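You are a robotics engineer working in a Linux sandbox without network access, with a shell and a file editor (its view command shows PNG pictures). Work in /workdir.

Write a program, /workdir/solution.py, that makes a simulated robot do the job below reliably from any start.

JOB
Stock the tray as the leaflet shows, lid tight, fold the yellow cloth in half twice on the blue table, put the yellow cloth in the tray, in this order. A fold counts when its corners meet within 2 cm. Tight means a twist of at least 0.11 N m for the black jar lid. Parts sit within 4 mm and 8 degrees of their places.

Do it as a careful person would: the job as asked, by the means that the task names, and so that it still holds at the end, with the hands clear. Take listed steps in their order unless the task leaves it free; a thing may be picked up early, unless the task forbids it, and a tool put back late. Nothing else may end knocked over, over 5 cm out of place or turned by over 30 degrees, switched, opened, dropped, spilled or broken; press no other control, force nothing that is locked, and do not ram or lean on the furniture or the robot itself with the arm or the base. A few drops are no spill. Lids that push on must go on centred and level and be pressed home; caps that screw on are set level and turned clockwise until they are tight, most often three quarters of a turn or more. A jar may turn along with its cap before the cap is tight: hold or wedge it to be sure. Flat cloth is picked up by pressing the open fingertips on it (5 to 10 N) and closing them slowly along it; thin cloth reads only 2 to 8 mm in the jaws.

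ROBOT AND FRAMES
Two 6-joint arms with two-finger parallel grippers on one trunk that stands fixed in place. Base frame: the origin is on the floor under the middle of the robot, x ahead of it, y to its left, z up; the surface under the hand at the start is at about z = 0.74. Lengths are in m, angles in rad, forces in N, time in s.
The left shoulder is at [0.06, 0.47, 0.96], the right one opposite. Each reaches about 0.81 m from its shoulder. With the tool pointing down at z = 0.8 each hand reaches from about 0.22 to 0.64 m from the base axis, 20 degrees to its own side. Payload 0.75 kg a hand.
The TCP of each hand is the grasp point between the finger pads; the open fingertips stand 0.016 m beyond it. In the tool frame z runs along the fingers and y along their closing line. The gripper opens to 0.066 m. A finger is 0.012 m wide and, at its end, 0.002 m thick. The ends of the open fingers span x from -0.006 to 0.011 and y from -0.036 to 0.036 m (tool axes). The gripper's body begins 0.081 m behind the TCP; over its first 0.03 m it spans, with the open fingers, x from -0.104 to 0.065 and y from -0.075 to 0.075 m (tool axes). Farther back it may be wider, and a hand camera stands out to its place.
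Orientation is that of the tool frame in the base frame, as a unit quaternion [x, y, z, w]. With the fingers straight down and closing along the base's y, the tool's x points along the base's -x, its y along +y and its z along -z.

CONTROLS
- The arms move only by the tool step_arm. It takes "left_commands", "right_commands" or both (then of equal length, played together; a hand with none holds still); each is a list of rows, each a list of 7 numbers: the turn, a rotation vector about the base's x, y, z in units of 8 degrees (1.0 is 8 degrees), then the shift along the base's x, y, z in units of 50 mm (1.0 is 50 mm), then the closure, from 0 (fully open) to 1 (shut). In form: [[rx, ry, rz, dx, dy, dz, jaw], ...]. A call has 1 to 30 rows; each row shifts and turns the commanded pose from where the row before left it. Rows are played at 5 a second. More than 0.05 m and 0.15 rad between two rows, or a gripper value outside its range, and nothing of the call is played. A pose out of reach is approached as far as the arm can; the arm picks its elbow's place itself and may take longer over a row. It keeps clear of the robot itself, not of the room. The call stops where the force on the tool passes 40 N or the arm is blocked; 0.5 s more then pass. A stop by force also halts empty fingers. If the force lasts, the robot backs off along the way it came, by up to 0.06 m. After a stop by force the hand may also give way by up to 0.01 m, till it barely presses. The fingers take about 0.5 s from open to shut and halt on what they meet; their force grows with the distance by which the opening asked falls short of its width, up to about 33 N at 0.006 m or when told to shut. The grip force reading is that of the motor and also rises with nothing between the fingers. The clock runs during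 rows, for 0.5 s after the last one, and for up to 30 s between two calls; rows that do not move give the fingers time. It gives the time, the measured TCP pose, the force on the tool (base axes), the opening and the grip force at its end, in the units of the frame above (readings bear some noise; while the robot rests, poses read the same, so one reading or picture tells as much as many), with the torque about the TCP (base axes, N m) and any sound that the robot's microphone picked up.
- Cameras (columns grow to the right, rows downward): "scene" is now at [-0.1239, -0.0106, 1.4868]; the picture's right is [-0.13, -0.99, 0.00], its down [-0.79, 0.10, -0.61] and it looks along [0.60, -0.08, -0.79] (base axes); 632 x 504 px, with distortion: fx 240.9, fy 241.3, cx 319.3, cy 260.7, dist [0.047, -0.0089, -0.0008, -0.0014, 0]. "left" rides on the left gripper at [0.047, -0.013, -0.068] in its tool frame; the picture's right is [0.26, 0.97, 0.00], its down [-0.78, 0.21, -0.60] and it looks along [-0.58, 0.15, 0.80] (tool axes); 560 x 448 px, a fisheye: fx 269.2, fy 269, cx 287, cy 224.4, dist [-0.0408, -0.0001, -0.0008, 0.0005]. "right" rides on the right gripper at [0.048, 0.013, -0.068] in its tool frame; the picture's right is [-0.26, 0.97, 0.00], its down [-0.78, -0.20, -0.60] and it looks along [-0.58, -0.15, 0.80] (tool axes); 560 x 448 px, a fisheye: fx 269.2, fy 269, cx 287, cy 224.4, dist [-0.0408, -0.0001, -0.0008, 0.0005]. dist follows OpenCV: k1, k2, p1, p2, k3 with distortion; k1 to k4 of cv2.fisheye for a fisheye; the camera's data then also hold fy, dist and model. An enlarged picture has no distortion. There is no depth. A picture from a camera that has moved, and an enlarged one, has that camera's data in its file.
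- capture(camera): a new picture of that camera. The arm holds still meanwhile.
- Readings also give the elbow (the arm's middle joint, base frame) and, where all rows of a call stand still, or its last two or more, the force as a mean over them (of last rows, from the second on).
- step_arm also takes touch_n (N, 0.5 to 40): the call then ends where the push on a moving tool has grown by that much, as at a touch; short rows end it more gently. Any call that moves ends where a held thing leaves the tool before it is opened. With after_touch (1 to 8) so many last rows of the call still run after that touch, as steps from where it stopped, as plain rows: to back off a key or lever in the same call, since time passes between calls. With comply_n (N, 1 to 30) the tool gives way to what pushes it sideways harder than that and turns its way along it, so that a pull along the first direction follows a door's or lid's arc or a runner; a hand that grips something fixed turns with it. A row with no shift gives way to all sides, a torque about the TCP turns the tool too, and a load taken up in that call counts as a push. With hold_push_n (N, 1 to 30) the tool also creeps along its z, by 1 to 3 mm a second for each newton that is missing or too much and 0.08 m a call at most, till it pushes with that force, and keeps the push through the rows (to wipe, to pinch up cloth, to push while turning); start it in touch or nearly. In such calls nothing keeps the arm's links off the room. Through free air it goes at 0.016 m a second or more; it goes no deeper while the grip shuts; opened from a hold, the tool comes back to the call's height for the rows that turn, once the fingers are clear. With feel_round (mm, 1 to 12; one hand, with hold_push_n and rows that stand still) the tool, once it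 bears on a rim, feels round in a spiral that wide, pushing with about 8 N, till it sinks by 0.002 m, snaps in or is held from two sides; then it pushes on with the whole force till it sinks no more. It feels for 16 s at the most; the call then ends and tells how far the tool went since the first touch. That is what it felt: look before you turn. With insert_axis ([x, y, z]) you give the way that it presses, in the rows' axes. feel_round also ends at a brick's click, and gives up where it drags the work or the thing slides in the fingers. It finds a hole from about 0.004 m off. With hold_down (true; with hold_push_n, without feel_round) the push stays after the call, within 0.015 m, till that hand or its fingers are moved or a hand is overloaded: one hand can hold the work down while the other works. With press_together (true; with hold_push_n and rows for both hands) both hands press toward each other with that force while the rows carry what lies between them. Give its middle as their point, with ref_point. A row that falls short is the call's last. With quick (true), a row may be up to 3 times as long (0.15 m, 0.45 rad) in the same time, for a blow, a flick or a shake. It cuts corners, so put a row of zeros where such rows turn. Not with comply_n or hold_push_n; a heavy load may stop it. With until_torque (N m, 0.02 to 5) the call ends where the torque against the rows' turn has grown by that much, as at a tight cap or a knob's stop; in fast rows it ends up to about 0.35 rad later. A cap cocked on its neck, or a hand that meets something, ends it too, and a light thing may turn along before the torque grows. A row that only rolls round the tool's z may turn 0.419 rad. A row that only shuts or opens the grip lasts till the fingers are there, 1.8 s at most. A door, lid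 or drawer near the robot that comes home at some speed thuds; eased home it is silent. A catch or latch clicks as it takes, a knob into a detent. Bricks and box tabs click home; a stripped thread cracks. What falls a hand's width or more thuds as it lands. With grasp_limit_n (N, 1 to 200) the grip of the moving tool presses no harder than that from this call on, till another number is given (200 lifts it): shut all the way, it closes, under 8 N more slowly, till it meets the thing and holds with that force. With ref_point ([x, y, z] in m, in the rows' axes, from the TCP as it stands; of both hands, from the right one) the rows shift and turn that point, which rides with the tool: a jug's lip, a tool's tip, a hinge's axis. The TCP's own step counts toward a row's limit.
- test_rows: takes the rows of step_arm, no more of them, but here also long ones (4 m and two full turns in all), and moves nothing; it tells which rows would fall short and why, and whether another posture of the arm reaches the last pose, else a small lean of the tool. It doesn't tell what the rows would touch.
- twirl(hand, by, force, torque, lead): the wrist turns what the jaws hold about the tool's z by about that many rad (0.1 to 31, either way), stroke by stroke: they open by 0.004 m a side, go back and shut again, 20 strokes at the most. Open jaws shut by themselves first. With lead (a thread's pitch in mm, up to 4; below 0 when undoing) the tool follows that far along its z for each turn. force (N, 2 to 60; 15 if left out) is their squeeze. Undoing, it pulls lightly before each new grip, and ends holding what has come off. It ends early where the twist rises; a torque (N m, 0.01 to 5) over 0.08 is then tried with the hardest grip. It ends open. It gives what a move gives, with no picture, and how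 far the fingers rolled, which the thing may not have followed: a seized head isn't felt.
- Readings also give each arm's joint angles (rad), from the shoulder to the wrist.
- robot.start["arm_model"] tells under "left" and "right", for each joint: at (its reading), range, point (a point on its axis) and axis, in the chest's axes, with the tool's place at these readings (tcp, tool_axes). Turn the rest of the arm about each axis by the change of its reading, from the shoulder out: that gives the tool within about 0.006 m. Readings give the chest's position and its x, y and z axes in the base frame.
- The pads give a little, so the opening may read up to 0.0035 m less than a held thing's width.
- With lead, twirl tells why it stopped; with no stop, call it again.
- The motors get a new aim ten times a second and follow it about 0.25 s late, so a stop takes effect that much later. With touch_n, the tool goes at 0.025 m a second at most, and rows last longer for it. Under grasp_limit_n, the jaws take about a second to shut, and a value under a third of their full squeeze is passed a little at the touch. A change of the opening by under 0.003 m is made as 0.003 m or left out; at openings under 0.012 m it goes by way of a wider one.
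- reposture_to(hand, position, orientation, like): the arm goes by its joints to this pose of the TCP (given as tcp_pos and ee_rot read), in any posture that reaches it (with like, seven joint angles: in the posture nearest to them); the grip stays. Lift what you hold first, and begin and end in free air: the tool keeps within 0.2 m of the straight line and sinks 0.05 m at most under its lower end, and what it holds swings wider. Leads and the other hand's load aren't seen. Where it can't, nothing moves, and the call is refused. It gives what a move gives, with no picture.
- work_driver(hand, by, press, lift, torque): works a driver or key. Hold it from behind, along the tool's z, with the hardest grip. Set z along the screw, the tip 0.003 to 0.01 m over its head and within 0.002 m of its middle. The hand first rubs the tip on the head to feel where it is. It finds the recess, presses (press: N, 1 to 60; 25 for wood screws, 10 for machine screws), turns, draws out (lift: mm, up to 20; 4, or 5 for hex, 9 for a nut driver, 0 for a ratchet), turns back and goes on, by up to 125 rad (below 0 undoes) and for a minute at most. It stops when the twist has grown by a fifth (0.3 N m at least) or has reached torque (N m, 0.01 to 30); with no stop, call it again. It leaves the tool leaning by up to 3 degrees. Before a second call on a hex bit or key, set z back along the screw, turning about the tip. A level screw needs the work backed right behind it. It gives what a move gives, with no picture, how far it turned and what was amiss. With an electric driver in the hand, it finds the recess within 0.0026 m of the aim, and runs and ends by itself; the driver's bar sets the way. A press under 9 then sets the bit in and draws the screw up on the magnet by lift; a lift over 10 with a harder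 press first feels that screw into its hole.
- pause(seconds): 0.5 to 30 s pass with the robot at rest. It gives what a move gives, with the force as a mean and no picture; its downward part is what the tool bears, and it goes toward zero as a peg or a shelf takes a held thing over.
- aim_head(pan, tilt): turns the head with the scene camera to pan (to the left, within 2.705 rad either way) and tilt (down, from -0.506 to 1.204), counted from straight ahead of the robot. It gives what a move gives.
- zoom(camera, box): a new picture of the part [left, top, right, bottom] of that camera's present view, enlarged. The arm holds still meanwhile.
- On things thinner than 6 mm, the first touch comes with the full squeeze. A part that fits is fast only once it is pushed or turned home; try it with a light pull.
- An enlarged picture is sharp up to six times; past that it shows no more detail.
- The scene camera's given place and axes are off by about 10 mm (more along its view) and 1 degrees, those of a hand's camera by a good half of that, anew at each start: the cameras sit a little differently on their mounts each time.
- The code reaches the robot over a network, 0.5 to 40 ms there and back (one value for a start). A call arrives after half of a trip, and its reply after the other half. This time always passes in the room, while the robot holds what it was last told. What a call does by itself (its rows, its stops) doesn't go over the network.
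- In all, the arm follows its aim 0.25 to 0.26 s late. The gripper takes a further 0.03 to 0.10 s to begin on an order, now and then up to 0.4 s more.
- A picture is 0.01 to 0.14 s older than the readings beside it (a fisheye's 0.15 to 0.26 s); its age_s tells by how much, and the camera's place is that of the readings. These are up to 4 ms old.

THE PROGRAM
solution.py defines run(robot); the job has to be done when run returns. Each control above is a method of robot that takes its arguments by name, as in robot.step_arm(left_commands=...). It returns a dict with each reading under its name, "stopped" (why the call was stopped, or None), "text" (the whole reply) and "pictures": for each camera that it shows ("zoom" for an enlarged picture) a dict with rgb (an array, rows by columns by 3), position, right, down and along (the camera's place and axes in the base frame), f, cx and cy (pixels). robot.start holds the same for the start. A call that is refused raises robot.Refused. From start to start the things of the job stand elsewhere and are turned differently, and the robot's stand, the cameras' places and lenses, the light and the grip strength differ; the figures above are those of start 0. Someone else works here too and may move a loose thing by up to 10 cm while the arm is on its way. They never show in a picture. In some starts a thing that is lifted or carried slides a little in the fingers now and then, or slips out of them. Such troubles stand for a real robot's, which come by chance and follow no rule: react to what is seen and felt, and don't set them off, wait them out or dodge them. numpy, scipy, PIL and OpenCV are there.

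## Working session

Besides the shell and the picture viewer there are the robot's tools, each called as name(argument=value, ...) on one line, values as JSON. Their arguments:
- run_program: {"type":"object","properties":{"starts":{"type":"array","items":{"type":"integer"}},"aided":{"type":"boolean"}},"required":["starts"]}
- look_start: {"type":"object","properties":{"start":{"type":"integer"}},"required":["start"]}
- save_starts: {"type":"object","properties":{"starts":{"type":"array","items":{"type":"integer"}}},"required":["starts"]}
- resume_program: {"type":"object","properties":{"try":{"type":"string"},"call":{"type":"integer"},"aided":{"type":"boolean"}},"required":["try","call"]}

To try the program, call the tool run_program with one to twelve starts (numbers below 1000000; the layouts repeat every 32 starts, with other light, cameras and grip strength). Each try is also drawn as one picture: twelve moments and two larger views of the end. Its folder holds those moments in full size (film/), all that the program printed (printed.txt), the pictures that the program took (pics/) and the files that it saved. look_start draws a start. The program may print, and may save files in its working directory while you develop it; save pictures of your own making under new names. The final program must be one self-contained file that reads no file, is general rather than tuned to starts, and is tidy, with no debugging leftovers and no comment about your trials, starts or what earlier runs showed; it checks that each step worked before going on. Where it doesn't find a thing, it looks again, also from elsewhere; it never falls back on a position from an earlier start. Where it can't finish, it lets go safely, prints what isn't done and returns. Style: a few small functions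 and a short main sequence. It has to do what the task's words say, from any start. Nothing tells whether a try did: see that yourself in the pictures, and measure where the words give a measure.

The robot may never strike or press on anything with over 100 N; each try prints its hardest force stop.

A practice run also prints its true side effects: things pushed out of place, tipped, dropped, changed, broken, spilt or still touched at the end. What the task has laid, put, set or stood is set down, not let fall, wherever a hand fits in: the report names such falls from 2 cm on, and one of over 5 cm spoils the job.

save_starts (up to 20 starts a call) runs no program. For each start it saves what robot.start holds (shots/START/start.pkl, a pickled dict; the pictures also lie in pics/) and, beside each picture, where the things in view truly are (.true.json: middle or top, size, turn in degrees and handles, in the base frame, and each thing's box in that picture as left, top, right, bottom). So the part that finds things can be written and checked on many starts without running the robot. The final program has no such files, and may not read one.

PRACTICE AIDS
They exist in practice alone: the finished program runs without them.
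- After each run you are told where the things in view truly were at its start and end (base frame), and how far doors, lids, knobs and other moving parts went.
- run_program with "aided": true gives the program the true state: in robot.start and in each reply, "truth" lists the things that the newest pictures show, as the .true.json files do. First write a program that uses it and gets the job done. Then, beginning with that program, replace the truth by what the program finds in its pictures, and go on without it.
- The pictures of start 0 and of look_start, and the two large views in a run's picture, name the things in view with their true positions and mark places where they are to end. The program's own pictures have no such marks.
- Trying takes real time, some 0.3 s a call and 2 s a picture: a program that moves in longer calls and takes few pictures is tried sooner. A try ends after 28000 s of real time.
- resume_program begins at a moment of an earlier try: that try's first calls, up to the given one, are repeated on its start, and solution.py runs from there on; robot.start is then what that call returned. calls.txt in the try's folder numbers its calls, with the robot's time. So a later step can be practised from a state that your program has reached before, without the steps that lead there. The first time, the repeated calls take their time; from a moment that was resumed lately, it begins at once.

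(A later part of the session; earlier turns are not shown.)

```bash
cd /workdir && cat src/40_tray.py src/50_parts.py src/60_bench.py
```

```text
# ---------------------------------------------------------------- the tray

class Tray:
    """The tray's shape: origin under its middle, the rack of holes towards +x."""

    HALF, HEIGHT, RACK = np.array([0.154, 0.12]), 0.03, 0.086
    WELL, FLOOR = np.array([-0.034, 0.0]), 0.006  # middle and height of the open compartment's floor
    HOLES = {"jar": (0.080, 0.023), "spray": (0.010, 0.016), "roll-on": (-0.043, 0.0108), "stick": (-0.092, 0.0089)}

    def __init__(self, pose):
        self.pose = pose

    def hole(self, name):
        return apply(self.pose, (0.12, self.HOLES[name][0], self.HEIGHT))

    def edges(self, eye, reach):
        """Points, tangents, wood-side normals and pixel bias of the outline and, for a close fit, the rims."""
        parts, (x, y), rack = [], self.HALF, self.RACK

        def line(start, end, z, bias=0.0):
            points = np.linspace((*start, z), (*end, z), int(length(np.subtract(end, start)) / 0.006))[1:-1]
            inward = np.cross(UP, unit(points[-1] - points[0]))
            return points, np.tile(inward, (len(points), 1)), np.full(len(points), bias)

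        corners = [(rack, -y), (x, -y), (x, y), (rack, y), (-x, y), (-x, -y), (rack, -y)]
        for i, ends in enumerate(zip(corners, corners[1:])):
            points, inward, bias = line(*ends, self.HEIGHT)
            ahead = (eye - points[0]) @ inward[0]
            if ahead < -0.01:
                parts.append((points * [1, 1, 0], 0 * inward + UP, bias))
            if i < 3 and (ahead > 0 or reach < 9):
                parts.append((points, inward, bias))
            elif ahead > 0.01:  # a wall with a rounded top
                outward = unit(np.cross(np.cross(inward[0], UP), eye - points[0]))
                parts.append((points + 0.003 * (inward - UP + outward * np.sign(outward[2])), inward, bias))
        if reach < 9:
            parts.append(line((rack - 3e-4, y), (rack - 3e-4, -y), self.HEIGHT, 1.2))
            for centre, radius in self.HOLES.values():
                out = np.array([towards(a) for a in np.linspace(0, 360, int(radius * 1500), endpoint=False)])
                parts.append(((0.12, centre, self.HEIGHT) + radius * out, out, np.full(len(out), -0.3)))
        points, inward, bias, along = (np.concatenate(a) for a in zip(*[
            (p, n, b, np.gradient(p, axis=0)) for p, n, b in parts]))
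        return points, unit(along), inward, bias

    @staticmethod
    def contrast(colours, edges, reach):
        red, blue = colours[..., 0], colours[..., 2]
        wood = red - 0.7 * blue if reach < 9 else 100 * (red - blue) / (red + blue + 20)
        return wood[:, 2:] - wood[:, :-2]

    def surface(self, step=0.007):
        points = plane_grid(-self.HALF, self.HALF + 1e-6, step, self.HEIGHT).reshape(-1, 3)
        points[np.abs(points[:, :2] - self.WELL).max(1) < 0.112, 2] = self.FLOOR
        return apply(self.pose, points)

    def covers(self, points, margin=0.0):
        return np.all(np.abs(apply(inv(self.pose), points)[..., :2]) < self.HALF + margin, axis=-1)


def rough_tray(view):
    """Where the picture best shows a wooden rectangle with four dark holes on blue."""
    grid = plane_grid((0.1, -0.7), (0.9, 0.7), 0.003, TABLE + Tray.HEIGHT)
    rgb = sample(view.rgb, view.project(grid))
    wood = np.clip((rgb[..., 0] - rgb[..., 2]) / (rgb.sum(-1) + 10) * 6, -1, 1).astype(np.float32)
    dark = np.log(blur(rgb[..., 0], 6) + 5) - np.log(blur(rgb[..., 0], 1) + 5)
    patch = plane_grid((-0.21, -0.21), (0.2101, 0.2101), 0.003, 0)
    best = (-np.inf, None)
    for yaw in np.radians(np.arange(-45, 46, 3)):
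        local = apply(frame(turn=-yaw * UP), patch)[..., :2]
        outside = (np.abs(local) - Tray.HALF).max(-1)
        outline = (outside < 0) * (outside > -0.03) / 1.0 - (outside > 0) * (outside < 0.03) / 1.0
        holes = sum(length(local - (0.12, y)) < radius for y, radius in Tray.HOLES.values()) / 1.0
        score = sum(cv2.matchTemplate(image, np.float32(mask / np.abs(mask).sum()), cv2.TM_CCORR)
                    for image, mask in ((wood, outline), (dark, holes)))
        i, j = np.unravel_index(score.argmax(), score.shape)
        if score[i, j] > best[0]:
            best = (score[i, j], frame((*grid[i + 70, j + 70, :2], TABLE), yaw * UP))
    return best[1]


# ---------------------------------------------------------------- the parts

class Part:
    """A turned part: its outline from the foot to the top as (height, radius, colour from there on), in mm."""

    def __init__(self, name, grip, *outline):
        self.name, self.grip, self.pose = name, grip / 1000, None
        self.outline = np.array([point[:2] for point in outline]) / 1000
        self.colours = np.array([point[2] for point in outline[:-1]])
        self.normals = unit(np.diff(self.outline, axis=0))[:, ::-1] * [-1, 1]
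        self.height, self.radius = self.outline.max(0)

    def girth(self, z):
        return np.interp(z, *self.outline[:self.outline[:, 0].argmax() + 1].T, left=0, right=0)

    def rings(self, step):
        """Height, radius, outward normal (up, out) and stretch number of rings all over the surface."""
        rings = []
        for i, (start, end) in enumerate(zip(self.outline, self.outline[1:])):
            count = int(length(end - start) / step) + 1
            rings += [(*(start + (end - start) * (k + 0.5) / count), *self.normals[i], i) for k in range(count)]
        return np.array(rings).T

    def hides(self, points, eye):
        """Which of these points the part itself hides from the eye."""
        ray = points[:, None] + unit(eye - points)[:, None] * np.arange(0.002, 0.06, 0.002)[:, None]
        return ((length(ray[..., :2]) < self.girth(ray[..., 2]) - 5e-4) & (ray[..., 2] < self.outline[-1, 0])).any(1)

    def edges(self, eye, reach):
        """Points, tangents, inward normals and pixel bias of the outline and the borders between colours."""
        z, r, up, out, _ = self.rings(0.002)
        cosine = (out * r + up * (z - eye[2])) / (out * length(eye[:2]) + 1e-9)
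        z, r, up, out, cosine = (a[np.abs(cosine) < 1] for a in (z, r, up, out, cosine))
        parts = []
        for side in (1, -1):
            angle = np.arctan2(eye[1], eye[0]) + side * np.arccos(cosine)
            parts.append((around(z, r, angle), around(out, -up, angle), -around(up, out, angle)))
        for i, (z, r) in enumerate(self.outline[1:-1]):
            angle = np.linspace(0, 2 * np.pi, int(r * 3000), endpoint=False)
            points, faces = around(z, r, angle), [around(*normal, angle) for normal in self.normals[i:i + 2]]
            seen = [((eye - points) * face).sum(1) > 0 for face in faces]
            convex = np.linalg.det(self.normals[i:i + 2]) < 0
            use = (seen[0] != seen[1]) & convex | seen[0] & seen[1] & (self.colours[i] != self.colours[i + 1])
            parts.append((points[use], around(0, 1, angle + np.pi / 2)[use], -(faces[0] + faces[1])[use]))
        points, along, inward = (np.concatenate(a) for a in zip(*parts))
        shown = ~self.hides(points, eye)
        return points[shown], along[shown], inward[shown], np.zeros(shown.sum())

    @staticmethod
    def contrast(colours, edges, reach):
        root = 16 * np.sqrt(np.maximum(colours, 0))
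        change = root[:, 2:] - root[:, :-2]
        return length(change - 0.5 * change.mean(-1, keepdims=True))

    def surface(self, step=0.005):
        """Points all over the part, their normals and their colours."""
        z, r, up, out, stretch = self.rings(step)[..., None]
        angle = np.linspace(0, 2 * np.pi, 14, endpoint=False)
        return (around(z, r, angle).reshape(-1, 3), around(up, out, angle).reshape(-1, 3),
                self.colours[stretch.astype(int)].repeat(len(angle)))

    def probes(self, eye):
        """For each colour, points that show it to the eye; for None, points just beside the part."""
        points, normals, colours = self.surface()
        sight = unit(eye - points)
        shown = ((sight * normals).sum(1) > 0.2) & ~self.hides(points, eye)
        probes = {colour: points[shown & (colours == colour)] for colour in set(colours[shown])}
        rim, along, inward = self.edges(eye, 0)[:3]
        sight = unit(eye - rim)
        across = unit(np.cross(along, sight))
        beside = rim - 0.004 * across * np.sign((across * inward).sum(1))[:, None]
        return {**probes, None: beside[~self.hides(beside - 0.03 * sight, eye)]}

    def stance(self, heading=None):
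        """Its pose on a level surface through the origin: upright, or lying with its top towards `heading`."""
        if heading is None:
            return np.eye(4)
        foot, top = self.outline[2:4, 1].max(), self.radius
        slope = np.arctan((top - foot) / self.height)
        return (frame(UP * (foot + top) / 2, np.radians(heading) * UP) @ frame(turn=(0, np.pi / 2 - slope, 0))
                @ frame(-UP * self.height / 2))

    def match(self, view, stance, places):
        """How well the picture shows the part in this stance at each of the places, from 0 to 1."""
        scores = {}
        for colour, points in self.probes(apply(inv(stance), view.eye - places.mean(0))).items():
            points = apply(stance, points[::len(points) // 24 + 1])
            pixels = view.project(places[:, None] + points)
            if colour is not None:
                scores[colour] = (sample(view.likeness(colour), pixels) * view.contains(pixels)).mean(1)
            else:
                beside = 1 - np.max([sample(view.likeness(c), pixels) for c in set(self.colours)], 0).mean(1)
        return np.mean(np.sqrt(list(scores.values())), 0) ** 2 * beside

    def search(self, view, places):
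        """Where on these places the picture shows the part, upright or lying; None if it does not."""
        coloured = np.max([blur(view.likeness(colour), 2) for colour in set(self.colours)], 0)
        for headings in ([None], range(0, 360, 12)):
            found = []
            for stance in map(self.stance, headings):
                near = places[sample(coloured, view.project(places + apply(stance, UP * self.height / 2))) > 0.2]
                if len(near):
                    scores = self.match(view, stance, near)
                    found.append((scores.max(), shifted(stance, near[scores.argmax()])))
            found = [pose for score, pose in sorted(found, key=lambda f: -f[0])[:4] if score > 0.2]
            pose, share = max([self.refine([view], pose) for pose in found], key=lambda f: f[1], default=(None, 0))
            trace("search", self.name, len(headings), round(share, 2), None if pose is None else pose[:3, 3])  #DEV
            if share > 0.6:
                return pose
        return None

    def refine(self, views, pose, spread=None, axes=np.eye(4), reach=0.005):
        """The pose fitted to the pictures' edges, and the share of them that match.

        It may shift and turn by about `spread` in the given axes; by default it stays on its surface.
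        """
        spread = spread or [0.01, 0.01, 0.0007, 1e-3, 1e-3, 1e-3 if pose[2, 2] > 0.5 else 0.2]
        pivot = frame(apply(pose, UP * self.grip), turn_of(axes))

        def place(x):
            return [pivot @ frame(x[:3], x[3:]) @ inv(pivot) @ pose] * len(views)

        pixels = min(view.picture["f"] / length(view.eye - pivot[:3, 3]) for view in views) * reach
        x, shares = fit_shape(views, self, place, spread, reaches=np.maximum(pixels / np.array([1, 1, 2, 4, 8]), 2.5))
        return place(x)[0], shares.mean()


def around(z, r, angle):
    return np.stack(np.broadcast_arrays(r * np.cos(angle), r * np.sin(angle), z), -1)


def make_parts():
    """The parts in the leaflet's order, each with the height at which it is gripped."""
    return [
        Part("jar", 33, (0, 0, "white"), (0, 22.2, "white"), (19.4, 22.3, "green"), (36.2, 22.3, "white"),
             (39, 22.2, "white"), (41.5, 19.1, "white"), (51, 19.1, "white"), (51, 16.5, "white"), (49.3, 16.5, "balm"),
             (49.3, 0)),
        Part("lid", 8, (0, 0, "black"), (0, 22.9, "black"), (14, 22.9, "black"), (14, 0)),
        Part("spray", 50, (0, 0, "brown"), (0, 13, "brown"), (1.4, 14.7, "brown"), (16.3, 14.9, "label"),
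             (25.4, 14.9, "brown"), (35, 14.7, "brown"), (41, 11.5, "brown"), (44, 7, "brown"), (44.5, 10.2, "lime"),
             (56.5, 10.1, "lime"), (57, 8.3, "lime"), (76.8, 7.6, "lime"), (78, 6.5, "lime"), (78, 0)),
        Part("roll-on", 42, (0, 0, "brown"), (0, 9.4, "brown"), (1, 9.9, "brown"), (21.9, 10.1, "orange"),
             (46.1, 10.1, "brown"), (50.2, 10, "orange"), (68.5, 10, "orange"), (69.8, 9.1, "orange"), (69.8, 0)),
        Part("stick", 54, (0, 0, "wood"), (0, 6.2, "wood"), (3.3, 7.8, "wood"), (60, 7.9, "wood"), (66, 7.1, "wood"),
             (73, 10.7, "wood"), (82, 10.8, "wood"), (86.5, 7.5, "wood"), (88, 0))]


# ---------------------------------------------------------------- the bench: calibration and map

LEAFLET_UP = np.array([0.55, 0, 1])  # the slope of the leaflet's face


def looking(wrist, target, heading):
    """Tool pose with the wrist at a given place and the hand camera turned to the target."""
    pose = tool(wrist, heading)
    for _ in range(3):
        have, want = pose[:3, :3] @ unit((-0.35, 0, 0.94)), unit(target - apply(pose, (0.047, 0, 0.132)))
        pose = nudged(pose, np.r_[0, 0, 0, np.cross(have, want)])
    return pose @ frame((0, 0, 0.2))


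class Bench:
    """The robot at its table: both arms, the head camera and the tray, in one calibrated frame."""

    # wrist places and headings from which each hand camera looks at the tray to calibrate its arm
    SIGHTS = {"right": [((0.23, -0.40, 1.12), 10), ((0.23, -0.16, 1.04), 10), ((0.23, -0.16, 1.04), 90),
                        ((0.50, -0.18, 1.06), 90), ((0.50, -0.18, 1.11), -60), ((0.51, -0.40, 1.06), -30)],
              "left": [((0.30, 0.20, 1.14), 10), ((0.21, -0.05, 1.06), 10), ((0.21, -0.06, 1.02), -95),
                       ((0.39, 0.02, 1.06), -125), ((0.46, 0.10, 1.06), 10), ((0.48, 0.20, 1.06), -40)]}

    def __init__(self, robot):
        self.robot = robot
        self.left, self.right = self.arms = Arm(robot, "left"), Arm(robot, "right")
        self.head, self.correction, self.tray = None, np.eye(4), None
        self.bounds, self.desk, self.leaflet, self.heap = None, None, None, np.zeros((0, 3))
        self.parts = make_parts()
        self.loose = list(self.parts)

    def park(self, *arms):
        """Take the hands up and aside, out of the head camera's way."""
        for arm in arms or self.arms:
            home = tool((0.3, 0.45 * arm.sign, 1.06))
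            if length(gap(arm.pose, home)) > 0.05:
                arm.move(raised(arm.pose, max(TABLE + 0.17 - arm.pose[2, 3], 0)), home, speed=0.24)

    def look(self, centre=None, radius=0.1):
        """A head picture: the whole view, or enlarged to a ball of this radius."""
        if centre is None:
            self.head = self.robot.capture(camera="scene")["pictures"]["scene"]
            return View(self.head, self.correction)
        whole = View(self.head, self.correction)
        size = np.array(whole.rgb.shape[1::-1])
        depth = (centre - whole.eye) @ whole.pose[:3, 2]
        half = size * np.clip(self.head["f"] * radius / depth / size[1], 1 / 14, 0.49)
        middle = np.clip(whole.project(centre), half, size - half)
        box = [int(round(v)) for v in np.r_[middle - half, middle + half]]
        return View(self.robot.zoom(camera="scene", box=box)["pictures"]["zoom"], self.correction)

    def find_tray(self):
        """Find the tray, and by it the true pose of the head camera over the table."""
        for pan, tilt in ((0.0, 0.88), (-0.35, 0.8), (0.35, 0.95)):
            self.robot.aim_head(pan=pan, tilt=tilt)
            self.tray = Tray(rough_tray(self.look()))
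            view = self.look(self.tray.pose[:3, 3], 0.19)
            x, share = fit_shape([view], self.tray, lambda x: [view.pose @ inv(nudged(view.pose, x)) @ self.tray.pose],
                                 [0.03] * 6, reaches=(24, 12, 8, 5, 3, 2))
            trace("head", np.round(x * ([1e3] * 3 + [57] * 3), 1), share)  #DEV
            if share[0] > 0.5:
                self.correction = nudged(view.pose, x) @ inv(view.pose)
                return
        raise Trouble("the tray was not found")

    def track_tray(self):
        """Follow the tray if it has been moved; gives the picture of it."""
        for attempt in range(2):
            start = rough_tray(self.look()) if attempt else self.tray.pose
            view = self.look(start[:3, 3], 0.19)
            x, share = fit_shape([view], self.tray, lambda x: [nudged(start, np.r_[x[:2], 0, 0, 0, x[2]])],
                                 [0.02, 0.02, 0.05], reaches=(12, 8, 5, 3, 2))
            move = nudged(start, np.r_[x[:2], 0, 0, 0, x[2]]) @ inv(self.tray.pose)
            trace("tray", share, np.round(x * 1000, 1))  #DEV
            if share[0] > 0.45:
                if length(apply(move, self.tray.hole("stick")) - self.tray.hole("stick")) > 0.002:
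                    for thing in [self.tray] + [part for part in self.parts if part not in self.loose]:
                        thing.pose = move @ thing.pose
                break
        return view

    def calibrate(self):
        """Fit the arms' errors and the tray's place to hand pictures of the tray."""
        views, first = [], self.tray.pose
        for arm in self.arms:
            for wrist, heading in self.SIGHTS[arm.side]:
                arm.move(looking(wrist, apply(first, (0.03, 0, 0.02)), heading), speed=0.24)
                views.append((arm, arm.look()))
            self.park(arm)
        self.fit(views)

    def fit(self, views):
        first = self.tray.pose

        def parts(x):
            return {self.left: x[:18], self.right: x[18:36]}, nudged(first, np.r_[x[36:38], 0, 0, 0, x[38]])

        def place(x):
            errors, tray = parts(x)
            return [inv(arm.camera_correction(view.q, errors[arm])) @ tray for arm, view in views]

        x, shares = fit_shape([view for _, view in views], self.tray, place, np.r_[ARM_SPREAD, ARM_SPREAD, 0.02, 0.02, 0.03],
                              reaches=(45, 30, 20, 12, 8, 5, 3, 2))
        errors, self.tray.pose = parts(x)
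        self.left.error, self.right.error = errors[self.left], errors[self.right]
        self.correction = self.tray.pose @ inv(first) @ self.correction
        trace("calibrated", np.round(shares, 2), self.tray.pose[:3, 3], np.degrees(turn_of(self.tray.pose)))  #DEV
        for arm in self.arms: trace(arm.side, np.round(np.degrees(arm.error[:6]), 2), np.round(arm.error[6:] * 1000, 1))  #DEV
        if np.median(shares.reshape(2, -1), 1).min() < 0.55:
            raise Trouble("the hand cameras could not make out the tray")

    def map_table(self):
        """Find the blue table's bounds and the face of the leaflet that stands on it."""
        view, grid = self.look(), plane_grid((0.1, -0.8), (1.1, 0.8), 0.005, TABLE)
        pixels = view.project(grid)
        blue = (sample(view.likeness("table"), pixels) > 0.3) & view.contains(pixels)
        blue = grid[largest(blue) > 0]
        self.bounds = ConvexHull(blue[:, :2]).equations
        along = frame(turn=np.radians(wrapped(4 * cv2.minAreaRect(np.float32(blue[:, :2]))[2]) / 4) * UP)
        self.desk = along @ frame((np.percentile(apply(inv(along), blue)[:, 0], 0.5), 0, TABLE))
        trace("desk", self.desk[:3, 3], np.degrees(turn_of(self.desk)[2]))  #DEV
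        view = self.look(apply(self.tray.pose, (0.2, 0.2, 0.05)), 0.25)
        places = plane_grid(*apply(self.tray.pose, [(0.1, 0, 0), (0.3, 0.5, 0)])[:, :2], 0.005, TABLE).reshape(-1, 3)
        white, along = view.likeness("white"), np.linspace(0.01, 0.1, 8)[:, None]
        face = np.r_[along * (0, -2, 0) + 0.006 * LEAFLET_UP, along * LEAFLET_UP + (0, -0.006, 0)]
        beside = np.r_[along * (0, -2, 0) - (0.008, 0, 0), along * LEAFLET_UP + (0, 0.008, 0)]
        best = (-np.inf, None)
        for turn in (frame(turn=np.radians(yaw) * UP) for yaw in range(-12, 13, 2)):
            on, off = (sample(white, view.project(places[:, None] + apply(turn, p))).mean(1) for p in (face, beside))
            best = max(best, ((on - off).max(), shifted(turn, places[(on - off).argmax()])), key=lambda b: b[0])
        trace("leaflet", best[0], best[1][:3, 3], np.degrees(turn_of(best[1])[2]))  #DEV
        self.leaflet = apply(best[1], [(0, -y, 0) + z * LEAFLET_UP for y in np.linspace(0, 0.42, 29)
                                       for z in np.linspace(0, 0.265, 20)])

    def on_table(self, points, margin=0.0):
        return (np.asarray(points)[..., :2] @ self.bounds[:, :2].T + self.bounds[:, 2]).max(-1) < -margin

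    def spot(self, x, y, z=0.0):
        """The place x behind the table's near edge, y to the left of the tray and z over the table."""
        return apply(self.desk, (x, y + apply(inv(self.desk), self.tray.surface(0.02))[:, 1].max(), z))

    def table_places(self, step, margin=0.0):
        """Places on the table that the tray and the leaflet leave free."""
        places = plane_grid((0.15, -0.6), (0.85, 0.7), step, TABLE).reshape(-1, 3)
        places = places[self.on_table(places, margin) & ~self.tray.covers(places, margin)]
        return places[cKDTree(self.leaflet[:, :2]).query(places[:, :2])[0] > 0.012 + margin]

    def overlook(self):
        """Pictures of the table and the tray, the head's first, each with the places to search in it."""
        self.park()
        tray_view = self.track_tray()
        on_table, on_tray = self.table_places(0.004, 0.004), self.tray.surface(0.004)
        yield self.look(apply(self.tray.pose, (0.05, 0.33, 0.02)), 0.36), on_table
        yield tray_view, on_tray[on_tray[:, 2] < TABLE + 0.01]
        yield tray_view, on_tray[on_tray[:, 2] > TABLE + 0.01]
        for arm, y in ((self.left, 0.4), (self.right, 0.15), (self.left, 0.2)):
            target = apply(self.tray.pose, (0, y, 0))
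            self.travel(arm, looking(target + 0.38 * UP + 0.12 * unit(arm.shoulder - target), target,
                                     bearing(target - arm.shoulder)))
            view = arm.look()
            self.park(arm)
            yield view, on_table

    def survey(self, wanted):
        """Map the cloth and the loose parts anew, looking from elsewhere too until the wanted part is found."""
        for i, (view, places) in enumerate(self.overlook()):
            if i == 0:
                grid = plane_grid((0.15, -0.6), (0.85, 0.7), 0.01, TABLE + 0.01)
                cloth = (sample(view.likeness("cloth"), view.project(grid)) > 0.3) & self.on_table(grid)
                depth = cv2.distanceTransform(largest(cloth & ~self.tray.covers(grid, 0.03)), cv2.DIST_L2, 3)
                self.heap = (grid + np.minimum(0.012 * depth, 0.055)[..., None] * UP)[depth > 0]
            for part in self.loose if i == 0 else [wanted]:
                pose = part.search(view, places)
                part.pose = part.pose if pose is None and part is not wanted else pose
            if wanted.pose is not None:
                return
        raise Trouble(f"the {wanted.name} was not found")

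    def obstacles(self, but=None):
        parts = [apply(part.pose, part.surface()[0]) for part in self.parts if part is not but and part.pose is not None]
        return np.concatenate([self.tray.surface(), self.leaflet, self.heap, *parts])

    def travel(self, arm, goal, load=None):
        """Go to the goal over whatever is in the way. `load` is a carried part and its pose in the tool."""
        things = self.obstacles(load and load[0])
        tree = cKDTree(things)
        carried = apply(load[1], load[0].surface(0.01)[0]) if load else np.zeros((1, 3))
        start, level = arm.pose, max(arm.pose[2, 3], goal[2, 3])
        for lift in np.arange(0, 0.25, 0.02):
            ends = [arm.within_reach(raised(pose, level + lift - pose[2, 3])) for pose in (start, goal)]
            way = arm.swing(*ends)
            if all(clearance(pose, arm.width, things) > 0.015 and tree.query(apply(pose, carried))[0].min() > 0.018
                   and pose[2, 3] > level - 0.02 for pose in way):
                break
        return arm.move(*way, goal, speed=0.24)


def clearance(pose, width, things):
    """How far the hand is from these points, and its body from the table."""
    return min(hand_distance(apply(inv(pose), things), width).min(), apply(pose, BODY)[:, 2].min() - TABLE - 0.008)
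```

```bash
cd /workdir && cat src/70_stock.py exp/stock.py dev/brief.py dev/snaps.py build.py
```

```text
# ---------------------------------------------------------------- stocking the tray

DEPTH = 0.02  # of the holes
LID_RESTS = 0.047  # how high on the jar the loose lid rests
PLAY = 0.016  # how much wider than a part the fingers open


def opening(part, play=PLAY):
    return min(2 * part.girth(part.grip) + play, OPEN)


def effort(arm, pose, width, things):
    """The cost of working at this pose: infinite where the arm cannot get or the hand does not fit."""
    if arm.stretch(pose) > REACH:
        return np.inf
    room = min(clearance(raised(pose, up), width, things) for up in (0, 0.03))
    if room < 0.003:
        return np.inf
    return arm.strain(pose) + 0.1 * arm.strain(arm.within_reach(raised(pose, 0.06))) + 0.01 / min(room, 0.02)


def holds(part, pose):
    """Ways to take the part at this pose: (lean, tool pose) for the fingers round its gripping height."""
    if pose[2, 2] > 0.5:
        ways = [(lean, heading) for lean in (0, 10, 20, 30, 36, 42) for heading in range(0, 360, 15)]
    else:
        ways = [(lean, bearing(pose[:3, 2]) + flip) for lean in (-40, -35, -28, -20, 0, 15, 30, 50) for flip in (0, 180)]
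    return [(lean, tool(apply(pose, UP * part.grip), heading, lean) @ frame(-PINCH)) for lean, heading in ways]


def best_placing(arm, part, held, goals, things):
    """The cheapest of the goal poses for a part with this pose in the tool: (cost, tool pose)."""
    poses = [goal @ inv(held) for goal in goals]
    return min(((effort(arm, pose, opening(part, 0.008), things), pose) for pose in poses), key=lambda p: p[0])


def best_move(bench, arm, part, pose, goals):
    """The cheapest way for an arm to take the part at `pose` to one of the goals: (cost, tool pose to take it)."""
    things, best, placings = bench.obstacles(part), (np.inf, None), {}
    for lean, hand in holds(part, pose):
        cost = effort(arm, hand, opening(part), things) + abs(lean) / 15
        if cost < best[0]:
            key = lean if pose[2, 2] > 0.5 else hand.tobytes()
            if key not in placings:
                placings[key] = best_placing(arm, part, inv(hand) @ pose, goals, things)[0]
            best = min(best, (cost + placings[key], hand), key=lambda b: b[0])
    return best


def spins(pose):
    return [pose @ frame(turn=np.radians(spin) * UP) for spin in range(0, 360, 15)]


def seat(bench, part):
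    """The part's pose when it is in its place."""
    if part.name == "lid":
        return frame(bench.tray.hole("jar") + (LID_RESTS - DEPTH) * UP)
    return frame(bench.tray.hole(part.name) - DEPTH * UP)


def resting(part, spot, heading=None):
    stance = part.stance(heading)
    return shifted(stance, spot - apply(stance, UP * part.height / 2) * [1, 1, 0])


def plan(bench, part):
    """Arm, tool pose to take the part, and where to set it down on the way; None if it can go to its seat."""
    right, seats = bench.right, spins(seat(bench, part))
    cost, hand = best_move(bench, right, part, part.pose, seats)
    best = (cost, right, hand, None)
    spots = bench.table_places(0.02, 0.05)
    room = cKDTree(bench.obstacles(part)[:, :2]).query(spots[:, :2])[0]
    far = np.max([length(spots - arm.shoulder) for arm in bench.arms], 0)
    for tried, spot in enumerate(spots[np.argsort(far - 2 * np.minimum(room, 0.07))[:12]]):
        if best[0] < 6 + 2 * tried:
            break
        upright = resting(part, spot)
        stops = [(best_move(bench, right, part, upright, seats)[0] + 2, upright)]
        for heading in range(-135, 181, 45) if part.pose[2, 2] < 0.5 else ():
            pose = resting(part, spot, heading)
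            stops.append((2 + min(best_move(bench, right, part, pose, seats)[0],
                                  best_move(bench, right, part, pose, spins(upright))[0] / 4 + stops[0][0]), pose))
        for later, pose in sorted(stops, key=lambda stop: stop[0]):
            for arm in bench.arms if later < best[0] else ():
                now, hand = best_move(bench, arm, part, part.pose, spins(pose))
                best = min(best, (later + now / 4, arm, hand, pose), key=lambda b: b[0])
    trace("cost", cost, best[0])  #DEV
    if best[0] == np.inf:
        raise Trouble(f"no hand can get at the {part.name}")
    return best[1:]


def take(bench, arm, part, hand):
    """Grip the part, checking by the hand's camera that it is still there; gives its pose in the tool."""
    held = inv(hand) @ part.pose
    top = apply(part.pose, part.surface()[0])[:, 2].max()
    arm.closure = 1 - opening(part) / OPEN
    bench.travel(arm, arm.within_reach(raised(hand, top + 0.04 - hand[2, 3])))
    for height in (0.012, 0):
        pose, share = part.refine([arm.look()], part.pose, reach=0.008)
        trace("take", part.name, round(share, 2), np.round(gap(part.pose, pose)[:3] * 1000, 1), np.round(gap(pose @ inv(held), arm.pose) * 1000, 1))  #DEV
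        if share < 0.5 or not arm.lower(raised(pose @ inv(held), height)):
            break
        part.pose = pose
    else:
        held = inv(arm.pose) @ part.pose
        held[1, 3] -= apply(held, UP * part.grip)[1]
        if abs(arm.grip(0, 5) - 2 * part.girth(part.grip) + 0.001) < 0.004:
            return held
    let_go(arm, part)
    return None


def let_go(arm, part):
    arm.grip(opening(part, 0.01))
    arm.move(raised(arm.pose, 0.02), speed=0.08)
    arm.move(arm.within_reach(raised(arm.pose, 0.05)))


def sight_held(bench, arm, part, held):
    """The part's pose in the tool as the hand's and the head's cameras show it now."""
    hand = arm.pose
    views = [arm.look(), bench.look(apply(hand @ held, UP * part.height / 2), 0.05)]
    views[1].hand, views[1].width = hand, arm.width
    pose, share = part.refine(views, hand @ held, [0.004, 0.001, 0.004, 0.015, 0.15, 0.015], hand)
    trace("held", part.name, round(share, 2), np.round(gap(held, inv(hand) @ pose) * ([1e3] * 3 + [57] * 3), 1))  #DEV
    keep("held", (part.name, pose, [(v.pose, v.hand) for v in views], bench.tray.pose))  #DEV
    return inv(hand) @ pose if share > 0.35 else held


def put(bench, arm, part, held, stop):
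    """Carry the part to the stop, or without one to its seat, and lower it there; gives whether it got there."""
    goal = seat(bench, part) if stop is None else stop
    rim = 0 if stop is not None else 0.004 if part.name == "lid" else DEPTH
    hand = best_placing(arm, part, held, spins(goal), bench.obstacles(part))[1]
    arm.move(raised(arm.pose, 0.02), speed=0.1)
    bench.travel(arm, arm.within_reach(raised(hand, rim + 0.035)), (part, held))
    for _ in range(4):
        arm.lower(raised(hand, rim + 0.014))
        if arm.width < part.girth(part.grip):
            return False
        held = sight_held(bench, arm, part, held)
        hand = min((pose @ inv(held) for pose in spins(goal)), key=lambda pose: length(gap(hand, pose)))
        arm.lower(raised(hand, rim + 0.002))
        if not arm.lower(hand) and rim:
            arm.press(4, feel_round=4)
        part.pose = arm.pose @ held
        trace("put", part.name, np.round(gap(hand, arm.pose) * 1000, 1))  #DEV
        if part.pose[2, 3] - goal[2, 3] < max(rim / 2, 0.004):
            arm.ease()
            return True
        arm.move(raised(hand, rim + 0.025), speed=0.1)
    return False


def stock(bench, part):
    """Bring a part to its place, by way of a free spot if the right hand cannot take it there at once."""
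    for _ in range(9):
        bench.survey(part)
        arm, hand, stop = plan(bench, part)
        trace("plan", part.name, arm.side, hand[:3, 3], np.round(hand[:3, 2], 2), None if stop is None else (stop[:3, 3], stop[:3, 2]))  #DEV
        held = take(bench, arm, part, hand)
        if held is None:
            continue
        done = put(bench, arm, part, held, stop)
        let_go(arm, part)
        if done and stop is None:
            part.pose = seat(bench, part)
            bench.loose.remove(part)
            return
    raise Trouble(f"the {part.name} could not be brought to its place")


def stroke(bench, arm, lid):
    """Tool poses of the longest clockwise turn that the hand can give the lid, leaning as little as it can."""
    things, best = bench.obstacles(lid), []
    for lean in (0, 8, 16, 24, 32):
        poses = []
        for heading in range(170, -180, -10):
            pose = tool(apply(lid.pose, UP * lid.grip), heading, lean) @ frame(-PINCH * [0, 0, 1])
            fits = arm.strain(pose) < np.inf and clearance(pose, OPEN, things) > 0.002
            poses = poses + [pose] if fits else []
            best = max(best, poses, key=len)
        if len(best) > 9:
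            break
    return best[max(len(best) // 2 - 9, 0):][:19]


def tighten(bench, lid):
    """Turn the lid stroke by stroke, pressing the jar fast in its hole, until the twist has risen enough."""
    arm, turned, idle = bench.right, 0, None
    while turned < 1500:
        poses = stroke(bench, arm, lid)
        turned += 10 * len(poses)
        if take(bench, arm, lid, poses[0]) is None:
            bench.park()
            bench.track_tray()
            lid.pose = seat(bench, lid)
            continue
        force = 6 if idle is None else 22 if turned < 900 else 27
        arm.press(force)
        axis = frame(lid.pose[:3, 3])
        turns = [axis @ frame(turn=np.radians(-10 * k) * UP) @ inv(axis) @ arm.pose for k in range(1, len(poses))]
        arm.press(force, arm.rows(turns, [1] * len(turns)) + arm.rest(3), until_torque=0.45)
        twist = arm.reply["right_ft_torque"][2]
        trace("twist", turned, len(poses), twist); report('white tester jar', 'black jar lid')  #DEV
        arm.ease()
        let_go(arm, lid)
        idle = min(twist, 0.08) if idle is None else idle
        if turned > 300 and twist - idle > 0.16:
            return
    raise Trouble("the lid did not get tight")


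def screw_test(b):
    arm,lid=b.right,b.parts[1]
    poses=stroke(b,arm,lid); trace('stroke',len(poses),poses[0][:3,2],poses[-1][:3,2])
    arm.closure=1-opening(lid)/OPEN
    b.travel(arm,raised(poses[0],0.035))
    for k in range(int(60/len(poses))+1):
        arm.lower(poses[0]); arm.grip(0,4)
        arm.press(5 if k==0 else 15)
        for i in range(1,len(poses),3):
            dz=arm.pose[2,3]-poses[0][2,3]
            arm.press(5 if k==0 else 15,arm.rows([raised(p,dz) for p in poses[i:i+3]],speed=0.2)[0])
        b.look(b.tray.hole('jar'),0.05); report('white tester jar','black jar lid')
        arm.grip(opening(lid))
        arm.move(*[raised(p,0.012) for p in poses[::-1]],speed=0.24)
    let_go(arm,lid)
def run(robot):
    robot=Rec(robot); b=Bench(robot)
    b.park(); b.find_tray(); b.calibrate(); b.map_table()
    checkpoint(b,'cal')
    try:
        for p in b.parts:
            stock(b,p); checkpoint(b,p.name)
            if p.name=='lid': screw_test(b)
    except Trouble as e: print(e)
    b.park(); b.look(b.tray.hole('spray'),0.12); report(); checkpoint(b,'end')
import sys,re,glob
run=sys.argv[1]
for s in sys.argv[2:]:
    out=[]
    for l in open(f'/workdir/runs/{run}_start{s}/log.txt'):
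        m=re.match(r'\[(\d+) t=(\d+)\] (\w+) ?(.*)',l)
        if not m: continue
        n,t,k,r=m.groups()
        if k=='variant': out.append(r)
        if k=='step': out.append(f'\n  {n} t{t} step {r}:')
        if k=='spot' and r.endswith('None'): out.append('unseen')
        if k=='pinch': out.append(r[0].upper()+re.search(r'width (\S+)',r).group(1)[3:])
        if k=='snap':
            o=re.search(r'\]\], ([\d.]+)\)',r); out.append(r.split(' (')[0][:10]+' '+(o.group(1) if o else '?'))
        if k=='trailing': out.append('trail'+r[-1])
    print(s,' '.join(out))
import sys,glob,cv2,numpy as np
# snaps.py run cols scale starts...
run,cols,scale=sys.argv[1],int(sys.argv[2]),float(sys.argv[3]); imgs=[]
for s in sys.argv[4:]:
    s,_,rng=s.partition(':'); fs=sorted(glob.glob(f'/workdir/runs/{run}_start{s}*/*_snap.png'.replace(f'{s}*',s)))
    if rng: a,b=rng.split('-'); fs=fs[int(a):int(b)]
    for f in fs:
        i=cv2.imread(f); i=cv2.resize(i,None,fx=scale,fy=scale,interpolation=cv2.INTER_AREA); cv2.putText(i,s,(4,i.shape[0]-6),0,0.7,(0,255,255),2); imgs.append(i)
h=max(i.shape[0] for i in imgs); w=max(i.shape[1] for i in imgs); out=np.zeros((h*-(-len(imgs)//cols),w*cols,3),np.uint8)
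for k,i in enumerate(imgs): out[k//cols*h:k//cols*h+i.shape[0],k%cols*w:k%cols*w+i.shape[1]]=i
cv2.imwrite('/tmp/m.png',out); print(out.shape,len(imgs))
"""joins src/*.py; `python3 build.py` gives the final program, `python3 build.py exp/x.py` a practice program"""
import sys,glob,re
text=''.join(open(f).read() for f in sorted(glob.glob('/workdir/src/*.py')))
if len(sys.argv)>1:
    text+='\n\n'+open('/workdir/dev/harness.py').read()+'\n\n'+open(sys.argv[1]).read()
    if len(sys.argv)>2:
        import base64,pickle
        states=[]
        for a in sys.argv[2:]:
            folder,calls=a.split(':'); calls=[int(c) for c in calls.split(',')]
            for call in calls:
                st=[f for f in sorted(glob.glob(f'/workdir/runs/{folder}/*.state')) if int(f.split('/')[-1][:4])<=call][-1]
                f=open(f'/workdir/runs/{folder}/log.pkl','rb'); closure={}
                while True:
                    try: n,name,kw,q=pickle.load(f)
                    except EOFError: break
                    if n>call: break
                    for side in('left','right'):
                        if side+'_commands' in kw: closure[side]=kw[side+'_commands'][-1][6]
                    if 'time' in q: t=q['time']
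                states.append((t,call,closure,base64.b64encode(open(st,'rb').read()).decode()))
        text+='\nSTATES=%r\n'%states
    open('/workdir/solution.py','w').write(text)
    open('/workdir/dev/sol.py','w').write(text)
else:
    text=''.join(l for l in text.splitlines(True) if not l.rstrip().endswith('#DEV')).rstrip()+'\n'
    open('/workdir/solution.py','w').write(text)
compile(text,'solution.py','exec')
```

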